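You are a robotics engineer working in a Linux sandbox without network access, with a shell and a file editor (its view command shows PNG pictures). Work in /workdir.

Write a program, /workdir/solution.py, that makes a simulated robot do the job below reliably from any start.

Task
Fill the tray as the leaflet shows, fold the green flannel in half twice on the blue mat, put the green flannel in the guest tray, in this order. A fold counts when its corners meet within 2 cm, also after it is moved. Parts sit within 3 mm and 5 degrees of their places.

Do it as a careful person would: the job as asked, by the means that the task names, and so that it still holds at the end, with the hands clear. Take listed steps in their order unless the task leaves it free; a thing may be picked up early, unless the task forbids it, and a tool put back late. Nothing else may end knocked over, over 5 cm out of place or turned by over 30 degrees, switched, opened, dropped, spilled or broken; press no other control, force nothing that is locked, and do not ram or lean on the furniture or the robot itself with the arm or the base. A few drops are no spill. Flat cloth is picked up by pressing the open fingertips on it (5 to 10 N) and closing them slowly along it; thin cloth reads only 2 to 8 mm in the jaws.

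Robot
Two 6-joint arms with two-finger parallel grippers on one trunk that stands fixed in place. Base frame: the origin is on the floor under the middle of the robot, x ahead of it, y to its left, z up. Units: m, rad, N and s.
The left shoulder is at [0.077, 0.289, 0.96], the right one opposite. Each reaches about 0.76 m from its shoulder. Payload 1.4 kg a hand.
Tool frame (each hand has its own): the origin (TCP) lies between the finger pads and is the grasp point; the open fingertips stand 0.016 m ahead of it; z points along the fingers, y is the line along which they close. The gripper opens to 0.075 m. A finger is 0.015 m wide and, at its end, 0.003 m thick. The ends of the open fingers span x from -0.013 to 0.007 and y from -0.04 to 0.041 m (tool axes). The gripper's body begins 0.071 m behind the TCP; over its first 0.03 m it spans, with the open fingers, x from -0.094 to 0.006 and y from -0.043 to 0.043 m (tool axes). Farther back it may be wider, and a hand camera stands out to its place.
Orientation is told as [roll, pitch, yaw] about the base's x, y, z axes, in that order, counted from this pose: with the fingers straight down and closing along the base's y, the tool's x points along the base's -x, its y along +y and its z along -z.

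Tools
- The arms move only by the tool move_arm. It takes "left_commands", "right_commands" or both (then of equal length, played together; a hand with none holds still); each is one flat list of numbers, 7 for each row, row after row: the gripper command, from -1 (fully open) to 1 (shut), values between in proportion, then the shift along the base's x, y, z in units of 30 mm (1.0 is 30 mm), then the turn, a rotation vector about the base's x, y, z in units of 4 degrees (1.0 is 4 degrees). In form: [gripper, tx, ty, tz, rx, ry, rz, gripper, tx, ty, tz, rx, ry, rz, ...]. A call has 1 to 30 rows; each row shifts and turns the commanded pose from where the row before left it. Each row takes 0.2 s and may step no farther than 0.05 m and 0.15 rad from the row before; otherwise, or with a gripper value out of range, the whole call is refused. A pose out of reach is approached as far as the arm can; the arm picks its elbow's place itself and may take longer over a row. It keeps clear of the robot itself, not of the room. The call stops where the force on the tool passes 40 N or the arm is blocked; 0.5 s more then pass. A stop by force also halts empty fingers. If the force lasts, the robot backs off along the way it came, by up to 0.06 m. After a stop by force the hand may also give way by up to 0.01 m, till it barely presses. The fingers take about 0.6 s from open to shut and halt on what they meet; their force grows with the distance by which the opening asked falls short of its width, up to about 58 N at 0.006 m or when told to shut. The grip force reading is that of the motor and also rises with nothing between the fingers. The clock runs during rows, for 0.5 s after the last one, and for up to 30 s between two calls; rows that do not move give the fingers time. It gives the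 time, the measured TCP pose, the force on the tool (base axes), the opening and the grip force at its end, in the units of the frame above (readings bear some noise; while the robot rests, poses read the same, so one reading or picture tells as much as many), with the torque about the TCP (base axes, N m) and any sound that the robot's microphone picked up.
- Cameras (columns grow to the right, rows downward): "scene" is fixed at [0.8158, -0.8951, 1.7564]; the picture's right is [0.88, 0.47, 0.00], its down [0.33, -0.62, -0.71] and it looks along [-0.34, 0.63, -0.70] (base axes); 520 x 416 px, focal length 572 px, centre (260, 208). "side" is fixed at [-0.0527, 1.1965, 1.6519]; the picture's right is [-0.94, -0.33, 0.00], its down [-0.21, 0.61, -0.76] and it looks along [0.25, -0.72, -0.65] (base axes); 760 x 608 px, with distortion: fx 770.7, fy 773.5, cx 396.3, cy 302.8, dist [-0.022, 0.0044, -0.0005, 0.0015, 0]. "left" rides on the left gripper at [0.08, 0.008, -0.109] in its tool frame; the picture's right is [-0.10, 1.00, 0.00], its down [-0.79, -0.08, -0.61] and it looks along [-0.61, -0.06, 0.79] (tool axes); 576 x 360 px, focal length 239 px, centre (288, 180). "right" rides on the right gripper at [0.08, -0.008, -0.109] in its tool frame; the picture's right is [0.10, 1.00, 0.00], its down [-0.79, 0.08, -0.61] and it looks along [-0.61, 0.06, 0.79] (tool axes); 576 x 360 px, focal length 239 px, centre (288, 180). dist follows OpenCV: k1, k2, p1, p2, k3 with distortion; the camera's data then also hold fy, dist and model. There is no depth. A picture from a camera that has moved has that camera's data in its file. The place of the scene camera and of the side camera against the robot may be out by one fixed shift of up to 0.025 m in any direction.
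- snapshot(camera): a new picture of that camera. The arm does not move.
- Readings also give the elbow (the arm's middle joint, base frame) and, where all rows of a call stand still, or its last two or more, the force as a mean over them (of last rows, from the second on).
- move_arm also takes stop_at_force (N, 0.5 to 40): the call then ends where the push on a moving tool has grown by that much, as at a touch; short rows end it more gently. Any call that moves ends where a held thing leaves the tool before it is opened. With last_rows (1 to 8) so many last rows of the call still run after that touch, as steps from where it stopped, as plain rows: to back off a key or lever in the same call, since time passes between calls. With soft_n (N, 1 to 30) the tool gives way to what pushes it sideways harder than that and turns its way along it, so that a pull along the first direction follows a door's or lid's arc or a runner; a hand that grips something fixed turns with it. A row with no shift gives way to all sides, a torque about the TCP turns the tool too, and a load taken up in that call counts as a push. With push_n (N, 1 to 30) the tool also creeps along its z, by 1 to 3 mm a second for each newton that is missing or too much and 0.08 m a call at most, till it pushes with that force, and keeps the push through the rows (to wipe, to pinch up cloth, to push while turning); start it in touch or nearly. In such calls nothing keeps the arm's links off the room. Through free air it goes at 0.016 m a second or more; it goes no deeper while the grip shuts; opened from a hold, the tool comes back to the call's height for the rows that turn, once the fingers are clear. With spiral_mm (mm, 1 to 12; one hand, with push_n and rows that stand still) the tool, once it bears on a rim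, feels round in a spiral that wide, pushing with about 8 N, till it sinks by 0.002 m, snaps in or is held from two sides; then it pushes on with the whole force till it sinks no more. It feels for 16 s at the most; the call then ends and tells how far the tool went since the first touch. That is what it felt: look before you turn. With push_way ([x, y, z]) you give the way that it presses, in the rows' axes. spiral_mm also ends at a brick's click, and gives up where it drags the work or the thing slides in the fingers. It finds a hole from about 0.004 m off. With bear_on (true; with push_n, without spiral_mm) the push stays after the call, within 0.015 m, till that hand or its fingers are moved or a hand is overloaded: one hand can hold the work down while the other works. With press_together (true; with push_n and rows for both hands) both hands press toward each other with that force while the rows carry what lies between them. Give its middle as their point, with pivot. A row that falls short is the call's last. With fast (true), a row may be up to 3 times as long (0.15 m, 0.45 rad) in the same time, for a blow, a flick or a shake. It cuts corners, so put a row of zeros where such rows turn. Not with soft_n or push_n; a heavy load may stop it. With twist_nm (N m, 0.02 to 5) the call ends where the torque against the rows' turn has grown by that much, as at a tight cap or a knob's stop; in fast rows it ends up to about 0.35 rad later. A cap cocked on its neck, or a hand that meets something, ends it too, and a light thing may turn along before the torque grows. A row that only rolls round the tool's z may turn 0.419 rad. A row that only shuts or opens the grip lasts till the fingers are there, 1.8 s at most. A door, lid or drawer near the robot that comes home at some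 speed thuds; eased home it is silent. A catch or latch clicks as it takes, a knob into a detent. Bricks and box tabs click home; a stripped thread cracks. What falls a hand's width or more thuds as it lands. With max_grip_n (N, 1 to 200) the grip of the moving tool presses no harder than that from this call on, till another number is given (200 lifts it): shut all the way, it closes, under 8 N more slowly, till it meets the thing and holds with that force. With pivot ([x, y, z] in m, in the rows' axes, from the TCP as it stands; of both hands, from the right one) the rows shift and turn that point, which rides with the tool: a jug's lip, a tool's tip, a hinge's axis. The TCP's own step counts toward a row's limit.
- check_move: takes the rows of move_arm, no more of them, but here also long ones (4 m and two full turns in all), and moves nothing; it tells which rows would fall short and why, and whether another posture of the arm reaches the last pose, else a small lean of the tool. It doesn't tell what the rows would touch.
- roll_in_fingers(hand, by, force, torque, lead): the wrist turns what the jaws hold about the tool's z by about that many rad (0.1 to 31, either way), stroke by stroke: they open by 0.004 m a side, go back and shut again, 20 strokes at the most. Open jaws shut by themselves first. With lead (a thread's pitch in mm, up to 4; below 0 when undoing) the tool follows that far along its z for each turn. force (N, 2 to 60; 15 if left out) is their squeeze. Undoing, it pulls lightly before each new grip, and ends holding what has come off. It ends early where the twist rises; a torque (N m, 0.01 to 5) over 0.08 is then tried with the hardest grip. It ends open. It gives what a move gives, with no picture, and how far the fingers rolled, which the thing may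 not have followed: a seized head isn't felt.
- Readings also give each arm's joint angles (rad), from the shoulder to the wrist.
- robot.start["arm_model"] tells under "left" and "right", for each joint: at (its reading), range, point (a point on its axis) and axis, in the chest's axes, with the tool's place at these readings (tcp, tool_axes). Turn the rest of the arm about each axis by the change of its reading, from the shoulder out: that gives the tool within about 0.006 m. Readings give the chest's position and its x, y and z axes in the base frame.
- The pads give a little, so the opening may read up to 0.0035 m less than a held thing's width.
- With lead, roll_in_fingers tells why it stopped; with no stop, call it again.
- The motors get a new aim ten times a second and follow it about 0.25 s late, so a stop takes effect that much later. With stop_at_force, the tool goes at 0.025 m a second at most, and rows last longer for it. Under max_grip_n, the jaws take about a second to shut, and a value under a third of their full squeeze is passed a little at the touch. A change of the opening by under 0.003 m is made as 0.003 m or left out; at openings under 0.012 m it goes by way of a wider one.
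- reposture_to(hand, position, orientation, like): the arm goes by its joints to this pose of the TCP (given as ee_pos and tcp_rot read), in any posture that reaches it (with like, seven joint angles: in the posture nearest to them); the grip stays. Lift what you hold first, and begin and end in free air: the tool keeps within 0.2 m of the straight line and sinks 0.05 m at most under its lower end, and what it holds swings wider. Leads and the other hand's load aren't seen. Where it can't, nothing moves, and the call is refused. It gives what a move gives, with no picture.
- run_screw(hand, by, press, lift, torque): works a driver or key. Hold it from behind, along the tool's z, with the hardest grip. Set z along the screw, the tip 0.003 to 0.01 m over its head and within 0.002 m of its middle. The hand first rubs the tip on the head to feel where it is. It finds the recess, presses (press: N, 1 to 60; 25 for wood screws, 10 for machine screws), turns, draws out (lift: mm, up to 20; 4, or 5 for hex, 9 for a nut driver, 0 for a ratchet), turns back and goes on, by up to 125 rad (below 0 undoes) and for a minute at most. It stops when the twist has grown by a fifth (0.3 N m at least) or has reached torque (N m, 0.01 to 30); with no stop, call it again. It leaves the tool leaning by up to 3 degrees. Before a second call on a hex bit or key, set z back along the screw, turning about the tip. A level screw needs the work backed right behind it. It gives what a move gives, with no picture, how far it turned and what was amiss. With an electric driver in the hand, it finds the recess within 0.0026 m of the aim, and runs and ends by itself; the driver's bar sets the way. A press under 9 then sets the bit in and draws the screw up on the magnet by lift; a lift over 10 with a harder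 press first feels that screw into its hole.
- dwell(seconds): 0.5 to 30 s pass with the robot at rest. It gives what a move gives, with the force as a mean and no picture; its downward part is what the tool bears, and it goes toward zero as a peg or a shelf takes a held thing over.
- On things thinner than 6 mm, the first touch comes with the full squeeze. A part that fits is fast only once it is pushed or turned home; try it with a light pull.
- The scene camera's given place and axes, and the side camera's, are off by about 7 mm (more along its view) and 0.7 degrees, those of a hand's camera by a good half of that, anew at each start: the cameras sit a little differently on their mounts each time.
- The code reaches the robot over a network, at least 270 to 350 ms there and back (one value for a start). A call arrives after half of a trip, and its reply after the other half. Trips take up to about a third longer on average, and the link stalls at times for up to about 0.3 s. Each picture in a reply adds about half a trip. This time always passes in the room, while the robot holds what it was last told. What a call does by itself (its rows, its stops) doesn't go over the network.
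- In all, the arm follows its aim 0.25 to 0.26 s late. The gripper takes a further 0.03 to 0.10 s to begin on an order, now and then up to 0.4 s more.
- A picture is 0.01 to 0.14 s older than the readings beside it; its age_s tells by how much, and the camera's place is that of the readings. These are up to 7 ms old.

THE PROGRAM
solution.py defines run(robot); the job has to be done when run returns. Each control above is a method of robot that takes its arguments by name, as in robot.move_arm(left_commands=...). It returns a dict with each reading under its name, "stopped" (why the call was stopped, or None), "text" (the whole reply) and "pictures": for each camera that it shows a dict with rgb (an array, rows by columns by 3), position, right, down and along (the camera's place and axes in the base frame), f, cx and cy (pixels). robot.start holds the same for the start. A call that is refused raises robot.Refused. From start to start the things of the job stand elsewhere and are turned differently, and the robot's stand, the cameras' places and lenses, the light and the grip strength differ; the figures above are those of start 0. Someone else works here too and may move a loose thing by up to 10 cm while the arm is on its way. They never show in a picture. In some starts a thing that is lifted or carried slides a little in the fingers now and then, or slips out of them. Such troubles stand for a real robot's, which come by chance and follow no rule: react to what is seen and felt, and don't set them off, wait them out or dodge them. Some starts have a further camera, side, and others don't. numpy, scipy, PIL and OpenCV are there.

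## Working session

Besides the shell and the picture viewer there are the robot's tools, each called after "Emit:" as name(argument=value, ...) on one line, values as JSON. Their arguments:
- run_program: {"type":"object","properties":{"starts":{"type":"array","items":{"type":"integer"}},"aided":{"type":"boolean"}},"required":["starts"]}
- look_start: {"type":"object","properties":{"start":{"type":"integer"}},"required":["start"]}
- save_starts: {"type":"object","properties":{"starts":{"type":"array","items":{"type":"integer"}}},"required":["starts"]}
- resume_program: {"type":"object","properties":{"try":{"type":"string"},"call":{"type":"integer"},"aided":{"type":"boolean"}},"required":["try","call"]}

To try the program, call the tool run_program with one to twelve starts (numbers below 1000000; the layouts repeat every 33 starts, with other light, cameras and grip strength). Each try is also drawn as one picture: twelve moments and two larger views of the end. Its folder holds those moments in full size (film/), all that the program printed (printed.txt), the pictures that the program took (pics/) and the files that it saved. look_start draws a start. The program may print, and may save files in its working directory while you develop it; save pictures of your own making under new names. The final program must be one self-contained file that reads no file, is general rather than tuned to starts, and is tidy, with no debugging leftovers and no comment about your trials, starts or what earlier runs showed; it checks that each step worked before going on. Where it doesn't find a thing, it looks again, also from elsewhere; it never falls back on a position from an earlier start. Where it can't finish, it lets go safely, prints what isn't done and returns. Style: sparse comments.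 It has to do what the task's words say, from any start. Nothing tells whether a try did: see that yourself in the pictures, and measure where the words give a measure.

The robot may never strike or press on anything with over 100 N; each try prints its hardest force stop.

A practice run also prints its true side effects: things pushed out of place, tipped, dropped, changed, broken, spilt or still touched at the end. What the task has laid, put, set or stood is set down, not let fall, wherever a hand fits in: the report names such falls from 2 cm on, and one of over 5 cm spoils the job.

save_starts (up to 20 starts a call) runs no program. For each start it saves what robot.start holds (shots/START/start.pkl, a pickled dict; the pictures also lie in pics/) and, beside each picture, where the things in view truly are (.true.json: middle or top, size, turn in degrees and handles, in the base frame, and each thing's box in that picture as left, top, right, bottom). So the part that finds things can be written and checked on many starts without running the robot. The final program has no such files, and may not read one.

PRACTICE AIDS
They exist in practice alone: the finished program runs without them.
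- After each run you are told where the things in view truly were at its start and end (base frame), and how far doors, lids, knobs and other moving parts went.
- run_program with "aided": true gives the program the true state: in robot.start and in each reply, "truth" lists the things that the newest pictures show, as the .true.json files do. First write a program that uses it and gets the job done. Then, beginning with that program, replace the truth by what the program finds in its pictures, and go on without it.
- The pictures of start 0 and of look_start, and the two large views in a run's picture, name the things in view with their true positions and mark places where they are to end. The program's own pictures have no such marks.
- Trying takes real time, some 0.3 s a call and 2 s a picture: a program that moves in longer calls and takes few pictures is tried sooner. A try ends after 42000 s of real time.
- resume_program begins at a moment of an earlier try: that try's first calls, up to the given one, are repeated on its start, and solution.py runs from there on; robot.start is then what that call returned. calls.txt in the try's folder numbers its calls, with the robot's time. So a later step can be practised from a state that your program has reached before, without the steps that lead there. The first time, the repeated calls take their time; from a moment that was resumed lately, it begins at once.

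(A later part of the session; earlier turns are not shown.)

Emit:
run_program(starts=[10])

```text
start 10: the program ran to its end; ended at 167 s after 102 calls; force stops 0; side effects: none; picture: runs/006_start10/film.png
truly, at the start (base frame, m): green mini bottle middle [0.602, -0.314, 0.781], turned -179.0 degrees; orange mini bottle middle [0.532, -0.281, 0.781], turned 100.0 degrees; pink mini bottle middle [0.293, -0.266, 0.781], turned -176.0 degrees; mini toothpaste middle [0.406, -0.165, 0.782], turned 78.0 degrees; teal dish middle [0.247, -0.172, 0.749], turned -66.0 degrees; lilac soap middle [0.341, -0.172, 0.751], turned -158.0 degrees; china pot middle [0.466, -0.261, 0.762], turned -29.0 degrees; red votive candle middle [0.522, -0.183, 0.754], turned 86.0 degrees; bamboo lid middle [0.228, -0.276, 0.753], turned -104.0 degrees; green flannel middle [0.469, 0.302, 0.764], its own corners [[0.552, 0.327, 0.744], [0.474, 0.277, 0.743], [0.534, 0.274, 0.76], [0.374, 0.419, 0.745]], 21% lying open; blue mat top [0.43, 0.425, 0.74], turned 90.0 degrees; guest tray top [0.348, 0.0, 0.748], turned -90.0 degrees; guest tray middle [0.405, 0.0, 0.754], turned -90.0 degrees
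truly, at the end (base frame, m): green mini bottle middle [0.602, -0.314, 0.781], turned -179.0 degrees; orange mini bottle middle [0.532, -0.281, 0.781], turned 100.0 degrees; pink mini bottle middle [0.293, -0.266, 0.781], turned -176.0 degrees; mini toothpaste middle [0.406, -0.165, 0.782], turned 78.0 degrees; teal dish middle [0.247, -0.172, 0.749], turned -66.0 degrees; lilac soap middle [0.341, -0.172, 0.751], turned -158.0 degrees; china pot middle [0.466, -0.261, 0.762], turned -29.0 degrees; red votive candle middle [0.522, -0.183, 0.754], turned 86.0 degrees; bamboo lid middle [0.228, -0.276, 0.753], turned -104.0 degrees; green flannel middle [0.469, 0.302, 0.764], its own corners [[0.552, 0.327, 0.744], [0.474, 0.277, 0.743], [0.534, 0.274, 0.76], [0.374, 0.419, 0.745]], 21% lying open; blue mat top [0.43, 0.425, 0.74], turned 90.0 degrees; guest tray top [0.348, 0.0, 0.748], turned -90.0 degrees; guest tray middle [0.405, 0.0, 0.754], turned -90.0 degrees; folded pink t-shirt middle [0.395, 0.811, 0.79], turned -90.0 degrees; folded cream t-shirt middle [0.399, 0.804, 0.77], turned -89.0 degrees; folded blue t-shirt middle [0.402, 0.808, 0.75], turned -91.0 degrees
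```

```bash
cd /workdir && ls && ls src tools runs && cat runs/006_start10/say.txt
```

```text
__pycache__
mk.sh
pics
runs
shots
solution.py
src
start0
tools
v
runs:
003_start0
004_start0
004_start10
004_start2
005_start15
006_start10

src:
cam.py
dev.py
kin.py
rig.py
world.py
x1.py
x2.py
x3.py
x3b.py
x_base.py

tools:
env.py
kin0.py
sheet.py
t1.py
t10.py
t11.py
t12.py
t13.py
t2.py
t3.py
t4.py
t5.py
t6.py
t7.py
t8.py
t9.py
[4 7s] scan [ 0.399 -0.021  0.   ] [0.428 0.392 0.   ] 0.9611236791816546 0.9820596103010506
[6 13s] left mount [-3.2694 -2.6718  1.2571  5.3951 -1.0018 -0.2805]
[6 13s] left 0.9756944444444444 1 [ -3.2708  -2.262   -1.2835   7.9232  12.1121 -28.5659] [ 0.4016 -0.0056 -0.0054] [ 0.4284  0.4202 -0.004 ] 0.32
[8 16s] left 0.888030888030888 2 [ 0.1556  0.577   0.3665 -1.0718  0.2586 -3.3186] [ 0.4003 -0.0056 -0.0068] [ 0.4276  0.4204 -0.0071] 0.03
[10 20s] left 0.917312661498708 3 [-0.4072  0.8866 -1.0533  3.2192  1.0925 -0.9179] [ 0.3997 -0.0046 -0.0083] [ 0.4276  0.4207 -0.0083] 0.03
[12 24s] left 0.8366013071895425 4 [-0.8003  0.2303 -0.0592  0.24    2.917   5.1487] [ 0.3997 -0.0045 -0.0044] [ 0.4261  0.4209 -0.0045] 0.03
[15 34s] right mount [-6.7429 -2.783  -0.6737 -4.2974 -0.5643  2.8319]
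[15 34s] right 1.0 5 [  0.3262 -17.7382  -4.0905 -86.0319  22.438   74.1494] [ 0.3953 -0.0039 -0.0073] [ 0.4231  0.4214 -0.0069] 0.36
[17 37s] right 1.0 6 [ 0.8324 -0.0705 -0.7462 -0.6275 -0.5597 -3.422 ] [ 0.3945 -0.0042 -0.0077] [ 0.4225  0.4211 -0.0074] 0.04
[19 41s] right 0.972972972972973 7 [-0.5285  0.2078 -0.2682 -3.1355  0.2399 -1.1686] [ 0.3941 -0.0047 -0.0077] [ 0.4223  0.4206 -0.0074] 0.03
[21 44s] right 0.9901639344262295 8 [ 0.6006 -0.7041 -0.2868 -1.1085 -0.2969 -0.3207] [ 0.3945 -0.005  -0.006 ] [ 0.4219  0.4203 -0.0055] 0.03
[26 58s] settle [4.9, 0.4] pred [ 1.1 -0.6  1.2 -0.  -0.4  0.4] 0.97
[33 67s] settle [4.2, 3.1, 1.7, 3.1, 0.6] pred [ 0.2  0.3  0.6  2.3 -0.4  1.1] 0.94
[37 73s] settle [4.5, 0.4] pred [-0.6  0.2  0.4  1.8  0.1  1. ] 0.99
[42 80s] settle [5.2, 1.9, 0.7] pred [-0.4 -0.   0.3  1.7 -0.1  0.9] 0.97
[51 93s] settle [5.1, 2.1, 1.1, 1.9, 2.3, 1.8, 4.4] pred [ 0.   0.4  0.7  1.6 -1.1 -1.9] 0.97
[60 105s] settle [3.9, 1.4, 2.5, 0.9, 2.4, 2.3, 1.2] pred [-0.2  0.6  0.4  2.9 -0.5  0.4] 0.99
[69 118s] settle [4.7, 3.8, 1.2, 1.6, 1.2, 1.8, 0.6] pred [ 0.7 -0.6  0.2 -0.6 -1.4 -1.9] 0.96
[78 130s] settle [4.0, 2.3, 1.1, 3.4, 4.3, 4.0, 1.3] pred [ 0.  -0.3 -0.2  0.6  0.1 -0.2] 0.95
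[82 137s] settle [4.1, 0.7] pred [-0.3  0.3  0.6  0.3 -1.5  1.2] 0.96
[87 144s] settle [4.1, 2.8, 0.7] pred [-0.1  0.2  0.4  1.2 -1.8  1.6] 0.94
[94 154s] settle [4.6, 1.9, 1.5, 1.8, 0.6] pred [ 0.4 -0.1  0.7  1.5 -1.8 -0.4] 0.94
[102 166s] settle [2.8, 1.7, 2.0, 2.4, 2.1, 0.5] pred [ 0.2 -0.   0.1 -1.   0.7  0.1] 0.94
[102 166s] cpu 2.696791551
```

```bash
cd /workdir && cat src/kin.py src/cam.py
```

```text
"""Fill the guest tray, then flatten the flannel, fold it twice and lay it in the tray."""
import copy
import itertools

import cv2
import numpy as np
from scipy import ndimage
from scipy.spatial.transform import Rotation as Rot

TABLE = 0.74
UP = np.array([0.0, 0.0, 1.0])


class Trouble(Exception):
    pass


# ---------------------------------------------------------------- geometry

def rx(a):
    c, s = np.cos(a), np.sin(a)
    return np.array([[1, 0, 0], [0, c, -s], [0, s, c]])


def ry(a):
    c, s = np.cos(a), np.sin(a)
    return np.array([[c, 0, s], [0, 1, 0], [-s, 0, c]])


def rz(a):
    c, s = np.cos(a), np.sin(a)
    return np.array([[c, -s, 0], [s, c, 0], [0, 0, 1]])


def turn(vec):
    return cv2.Rodrigues(np.array(vec, float))[0]


def turn_vec(R):
    return Rot.from_matrix(R).as_rotvec()


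def wrap(a, period=2 * np.pi):
    return (a + period / 2) % period - period / 2


def norm(v):
    return np.linalg.norm(v, axis=-1)


def unit(v):
    return v / (norm(v)[..., None] + 1e-12)


def bearing(v):
    return np.arctan2(v[1], v[0])


def at(xy, z):
    return np.array([xy[0], xy[1], z])


def compose(a, b):
    return a[0] + a[1] @ b[0], a[1] @ b[1]


def invert(a):
    return -a[1].T @ a[0], a[1].T


def carry(pose, points):
    return np.asarray(points) @ pose[1].T + pose[0]


def nudged(pose, twist):
    return pose[0] + twist[:3], turn(twist[3:6]) @ pose[1]


def shifted(pose, shift):
    return pose[0] + shift, pose[1]


def gap(a, b):
    return np.r_[a[0] - b[0], turn_vec(a[1] @ b[1].T)]


def between(a, b, share):
    return nudged(a, gap(b, a) * share)


def flat_pose(xy_yaw, z=TABLE):
    return at(xy_yaw, z), rz(xy_yaw[2])


# ---------------------------------------------------------------- arms

DOWN = np.diag([-1.0, 1.0, -1.0])
SIDE = {'left': 1.0, 'right': -1.0}
Q_LOW = np.array([-2.583, -1.536, 0.035, -1.536, 0.035, -2.059])
Q_HIGH = np.array([3.019, 2.059, 3.054, 1.536, 3.107, 2.059])
UPPER, FORE, FORE_BEND, WRIST = 0.264, np.hypot(0.245, 0.06), np.arctan2(0.06, 0.245), 0.074
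TCP_FROM_WRIST = np.array([0.044, 0.0, 0.1663])
LINK_MASS = np.array([1.5, 1.0, 0.47, 0.4, 0.6])
JAW = 0.075
TIP = 0.016


def tool_rot(heading, lean, spin=0.0):
    """Fingers down, leaning forward along the heading, then spun about their own line."""
    return rz(heading) @ ry(-lean) @ rz(spin) @ DOWN


def arm_base(hand):
    return np.array([0.06, 0.3 * SIDE[hand], 0.96])


def chain(hand, q):
    s = -SIDE[hand]
    R1 = rz(s * q[0])
    shoulder = arm_base(hand) + 0.02 * R1[:, 0]
    elbow = shoulder + UPPER * (R1 @ ry(q[1]))[:, 2]
    wrist = elbow + FORE * (R1 @ ry(q[1] + q[2] - FORE_BEND))[:, 2]
    R4 = R1 @ ry(q[1] + q[2] + q[3] - np.pi)
    centre = wrist - WRIST * R4[:, 2]
    R5 = R4 @ rx(-s * (q[4] - np.pi / 2))
    R = R5 @ rz(-s * q[5]) @ DOWN
    points = np.array([arm_base(hand), shoulder, elbow, wrist, centre, centre])
    axes = np.array([s * UP, R1[:, 1], R1[:, 1], R1[:, 1], -s * R4[:, 0], -s * R5[:, 2]])
    return (centre + R @ TCP_FROM_WRIST, R), points, axes


def fk(hand, q):
    return chain(hand, q)[0]


def ik(hand, pose):
    p, R = pose
    s = -SIDE[hand]
    c = p - R @ TCP_FROM_WRIST - arm_base(hand)
    yaw = bearing(c)
    M = rz(-yaw) @ R @ DOWN
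    side = -np.arcsin(min(1.0, max(-1.0, M[1, 2])))
    pitch = np.arctan2(M[0, 2], M[2, 2])
    spin = np.arctan2(M[1, 0], M[1, 1])
    r = np.hypot(c[0], c[1]) - 0.02 + WRIST * np.sin(pitch)
    z = c[2] + WRIST * np.cos(pitch)
    bend = (r * r + z * z - UPPER ** 2 - FORE ** 2) / (2 * UPPER * FORE)
    if abs(bend) > 1:
        return None
    bend = np.arccos(bend)
    lift = np.arctan2(r, z) - np.arctan2(FORE * np.sin(bend), UPPER + FORE * np.cos(bend))
    elbow = bend + FORE_BEND
    return np.array([s * yaw, lift, elbow, wrap(pitch + np.pi - lift - elbow), np.pi / 2 - s * side, -s * spin])


def slack(q):
    """How far the joints are from their ends and from the stretched elbow."""
    if q is None:
        return -1.0
    return min((q - Q_LOW).min(), (Q_HIGH - q).min(), (q[2] - FORE_BEND - 0.2) / 2)


def gravity_torques(tool, points, axes):
    R = tool[1]
    centres = np.vstack([(points[1:4] + points[2:5]) / 2, points[4] + 0.02 * R[:, 2], points[4] + R @ [0.01, 0, 0.08]])
    arms = centres[None] - points[:, None]
    torques = 9.8 * LINK_MASS * (arms[..., 0] * axes[:, None, 1] - arms[..., 1] * axes[:, None, 0])
    return np.triu(torques, -1).sum(1)


# An arm's errors: joint zeros, sag per N m, play, then the twists of its foot and of its tool.
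FLAW_MEAN = np.radians(np.r_[np.zeros(6), 0, 0.04, 0.04, 0.38, 1.2, 0, -0.17, 0, 0, 0, -0.06, 0, np.zeros(4), -0.8, np.zeros(7)])
FLAW_SPREAD = np.r_[np.radians([0.4, 0.5, 0.5, 2.5, 2.5, 2.5, 0.01, 0.04, 0.06, 0.15, 0.5, 0.01, 0.06, 0.04, 0.05, 0.05, 0.05, 0.06]),
                    0.012, 0.008, 0.004, np.radians([0.4, 0.4, 0.3]), np.full(3, 0.0012), np.radians([0.3, 0.3, 0.3])]


def flawed(hand, flaws, read, q, sense):
    """The tool's true pose for a read one, and its derivative by the flaws."""
    tool, points, axes = chain(hand, q)
    load = gravity_torques(tool, points, axes)
    slips = flaws[:6] + flaws[6:12] * load + flaws[12:18] * sense
    p, R = compose(read, (flaws[24:27], turn(flaws[27:30])))
    for point, axis, slip in zip(points[::-1], axes[::-1], slips[::-1]):
        T = turn(axis * slip)
        p, R = point + T @ (p - point), T @ R
    T = turn(flaws[21:24])
    p, R = points[0] + T @ (p - points[0]) + flaws[18:21], T @ R
    joints = np.hstack([np.cross(axes, tool[0] - points), axes]).T
    foot = np.eye(6)
    foot[:3, 3:] = np.cross(np.eye(3), p - points[0]).T
    return (p, R), np.hstack([joints, joints * load, joints * sense, foot, np.kron(np.eye(2), R)])


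# A finger's slices in the tool's frame: z, x of its far edge, thickness.
FINGER = np.array([[0.016, -0.007, 0.0035], [-0.011, -0.030, 0.008], [-0.025, -0.044, 0.014],
                   [-0.040, -0.066, 0.020], [-0.048, -0.095, 0.023], [-0.071, -0.095, 0.025]])
FINGER_NEAR = 0.006


def finger_corners(opening, side):
    return np.array([[[x, side * (opening / 2 + y), z] for x in (far, FINGER_NEAR) for y in (0, thick)] for z, far, thick in FINGER])


# ---------------------------------------------------------------- pictures

def sample(image, uv):
    flat = np.clip(uv, -9e3, 9e3).astype(np.float32).reshape(-1, 2)
    grid = np.resize(flat, (len(flat) // 1024 + 1, 1024, 2))
    out = cv2.remap(image, grid, None, cv2.INTER_LINEAR, borderMode=cv2.BORDER_REPLICATE)
    return out.reshape(-1, *image.shape[2:])[:len(flat)].reshape(uv.shape[:-1] + image.shape[2:])


def slopes(image, blur):
    soft = cv2.GaussianBlur(image, (0, 0), blur)
    return np.dstack([cv2.Sobel(soft, -1, 1, 0), cv2.Sobel(soft, -1, 0, 1)]) / 8


def across(image, uv, normals, reach):
    """Profiles of an image across edge points, in quarter pixels, and their offsets."""
    offsets = np.arange(-reach - 1.5, reach + 1.51, 0.25)
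    along = normals[:, ::-1] * [1, -1]
    line = uv[:, None] + offsets[:, None] * normals[:, None]
    return sum(sample(image, line + k * along[:, None]) for k in (-1, 0, 1)) / 3, offsets


def rises(profiles):
    return 4 * ndimage.gaussian_filter1d(profiles, 2.5, axis=1, order=1)


def peaks(strength, offsets):
    """Where along each profile the strength peaks, and how high; 0 if it does so at an end."""
    strength, offsets = strength[:, 5:-5], offsets[5:-5]
    best = strength.argmax(1)
    i = np.clip(best, 1, len(offsets) - 2)
    a, b, c = (strength[np.arange(len(i)), i + k] for k in (-1, 0, 1))
    return offsets[i] + 0.125 * np.clip((a - c) / np.minimum(a - 2 * b + c, -1e-9), -1, 1), b * (best == i)


class View:
    def __init__(self, picture):
        self.rgb = np.ascontiguousarray(picture['rgb'], np.uint8)
        self.focal = np.array([picture['f'], picture.get('fy', picture['f'])], float)
        self.centre = np.array([picture['cx'], picture['cy']], float) - 0.5
        if np.any(picture.get('dist', 0)):
            K = np.vstack([np.c_[np.diag(self.focal), self.centre], UP])
            self.rgb = cv2.undistort(self.rgb, K, np.array(picture['dist'], float))
        axes = np.array([picture['right'], picture['down'], picture['along']]).T
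        self.given = self.pose = np.array(picture['position'], float), Rot.from_matrix(axes).as_matrix()
        self.colour = self.rgb.astype(np.float32) + 4
        self.light = self.colour[..., 0] + self.colour[..., 1]
        self.blue = (self.colour[..., 2] - self.colour[..., 0]) / (1.5 * np.percentile(self.colour[::4, ::4], 75))
        self.free = np.ones(self.rgb.shape[:2], np.uint8)

    def lens(self):
        """A copy without the pixels."""
        bare = copy.copy(self)
        bare.rgb = bare.colour = bare.light = bare.blue = bare.free = None
        return bare

    def local(self, points, pose=None):
        p, R = pose or self.pose
        return (np.asarray(points) - p) @ R

    def project(self, points, pose=None):
        c = self.local(points, pose)
        return c[..., :2] / np.maximum(c[..., 2:], 1e-3) * self.focal + self.centre

    def rays(self, uv):
        xy = (np.asarray(uv, float) - self.centre) / self.focal
        return np.concatenate([xy, np.ones_like(xy[..., :1])], -1) @ self.pose[1].T

    def on_plane(self, uv, z):
        d = self.rays(uv)
        return self.pose[0] + d * ((z - self.pose[0][2]) / np.minimum(d[..., 2:], -1e-6))

    def sees(self, uv, border=3):
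        h, w = self.free.shape
        u, v = np.moveaxis(np.round(np.clip(uv, -9e3, 9e3)).astype(int), -1, 0)
        inside = (u >= border) & (u < w - border) & (v >= border) & (v < h - border)
        return inside & (self.free[np.clip(v, 0, h - 1), np.clip(u, 0, w - 1)] > 0)

    def normals(self, points, tangents, pose=None):
        t = unit(self.project(points + 1e-4 * tangents, pose) - self.project(points, pose))
        return t[:, ::-1] * [-1, 1]

    def pull(self, points, normals, pose=None):
        """How far points move along their picture normals per metre that they move in the room."""
        c = self.local(points, pose)
        n = normals * self.focal / c[:, 2:]
        return np.c_[n, -(n * c[:, :2]).sum(1) / c[:, 2]] @ (pose or self.pose)[1].T

    def hull(self, points, pose=None, grow=0):
        mask = np.zeros_like(self.free)
        corners = cv2.convexHull(np.round(np.clip(self.project(points, pose), -3e3, 3e3) * 8).astype(np.int32))
        cv2.fillConvexPoly(mask, corners, 1, shift=3)
        if grow:
            cv2.polylines(mask, [corners], True, 1, 2 * grow, shift=3)
        return mask > 0

    def mask_gripper(self, mount, opening):
        for side in (-1, 1):
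            slices = finger_corners(opening, side)
            for pair in zip(slices, slices[1:]):
                self.free[self.hull(np.vstack(pair), mount, 2)] = 0
        body = list(itertools.product((-0.095, 0.008), (-0.046, 0.046), (-0.058, -0.1)))
        self.free[self.hull(body, mount, 2)] = 0


# Edges of the open fingers as their camera sees them, in mm in the tool's frame.
FINGER_EDGES = np.array([
    [5.1, -39.8, 15.8, 5.1, -44.5, -10.8], [5.3, -44.2, -10.9, 5.6, -59.4, -47.8], [-6.5, -37.2, 15.4, 2.3, -37.5, 16.2],
    [-44.7, -38.8, -27.8, -4.9, -36.7, 16.7], [5.5, 38.6, 15.9, -3.7, 38.1, 14.7], [-5.2, 37.6, 15.8, -52.6, 40.5, -37.2],
    [5.1, 45.7, -11.1, 5.0, 41.0, 15.7], [5.5, 62.8, -53.2, 5.3, 45.4, -11.2], [5.2, -38.4, 15.1, 7.1, -40.3, 14.1],
    [5.8, 41.1, 15.3, 4.3, 38.4, 15.7], [11.9, -56.3, -55.6, 3.6, -61.8, -67.6], [7.7, 61.3, -60.0, 7.5, 61.1, -53.9]]) / 1000


def fit_mount(views, mount):
    """The camera's true pose in the tool's frame, from the outline of the open fingers."""
    view, image = views[0], np.mean([v.light for v in views], 0)
    spans = [(e[:3], e[3:], np.linspace(0.15, 0.85, max(3, int(norm(e[3:] - e[:3]) / 0.003)))) for e in FINGER_EDGES]
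    points = np.vstack([a + shares[:, None] * (b - a) for a, b, shares in spans])
    normals = view.normals(points, np.vstack([np.tile(unit(b - a), (len(shares), 1)) for a, b, shares in spans]), mount)
    shifts = np.array(list(itertools.product(np.arange(-0.011, 0.0111, 0.001), repeat=3)))
    slope = sample(slopes(np.sqrt(image), 2), view.project(points[::2] - shifts[:, None], mount))
    twist = np.r_[shifts[np.clip((slope * normals[::2]).sum(-1), -0.15, 0.35).sum(1).argmax()], 0, 0, 0]
    prior = np.diag(0.2 / np.repeat([0.004, 0.004], 3) ** 2)
    for reach in (4, 4, 3, 3, 2, 2, 2):
        pose = nudged(mount, twist)
        profiles, offsets = across(image, view.project(points, pose), normals, reach)
        miss, strength = peaks(rises(profiles), offsets)
        weight = (strength > 10) / (1 + (miss / (0.2 * reach)) ** 2)
        pull = view.pull(points, normals, pose)
        J = -np.c_[pull, np.cross(points - pose[0], pull)]
        twist = twist + np.linalg.solve(J.T * weight @ J + prior, J.T @ (weight * miss) - prior @ twist)
    return nudged(mount, twist)
```

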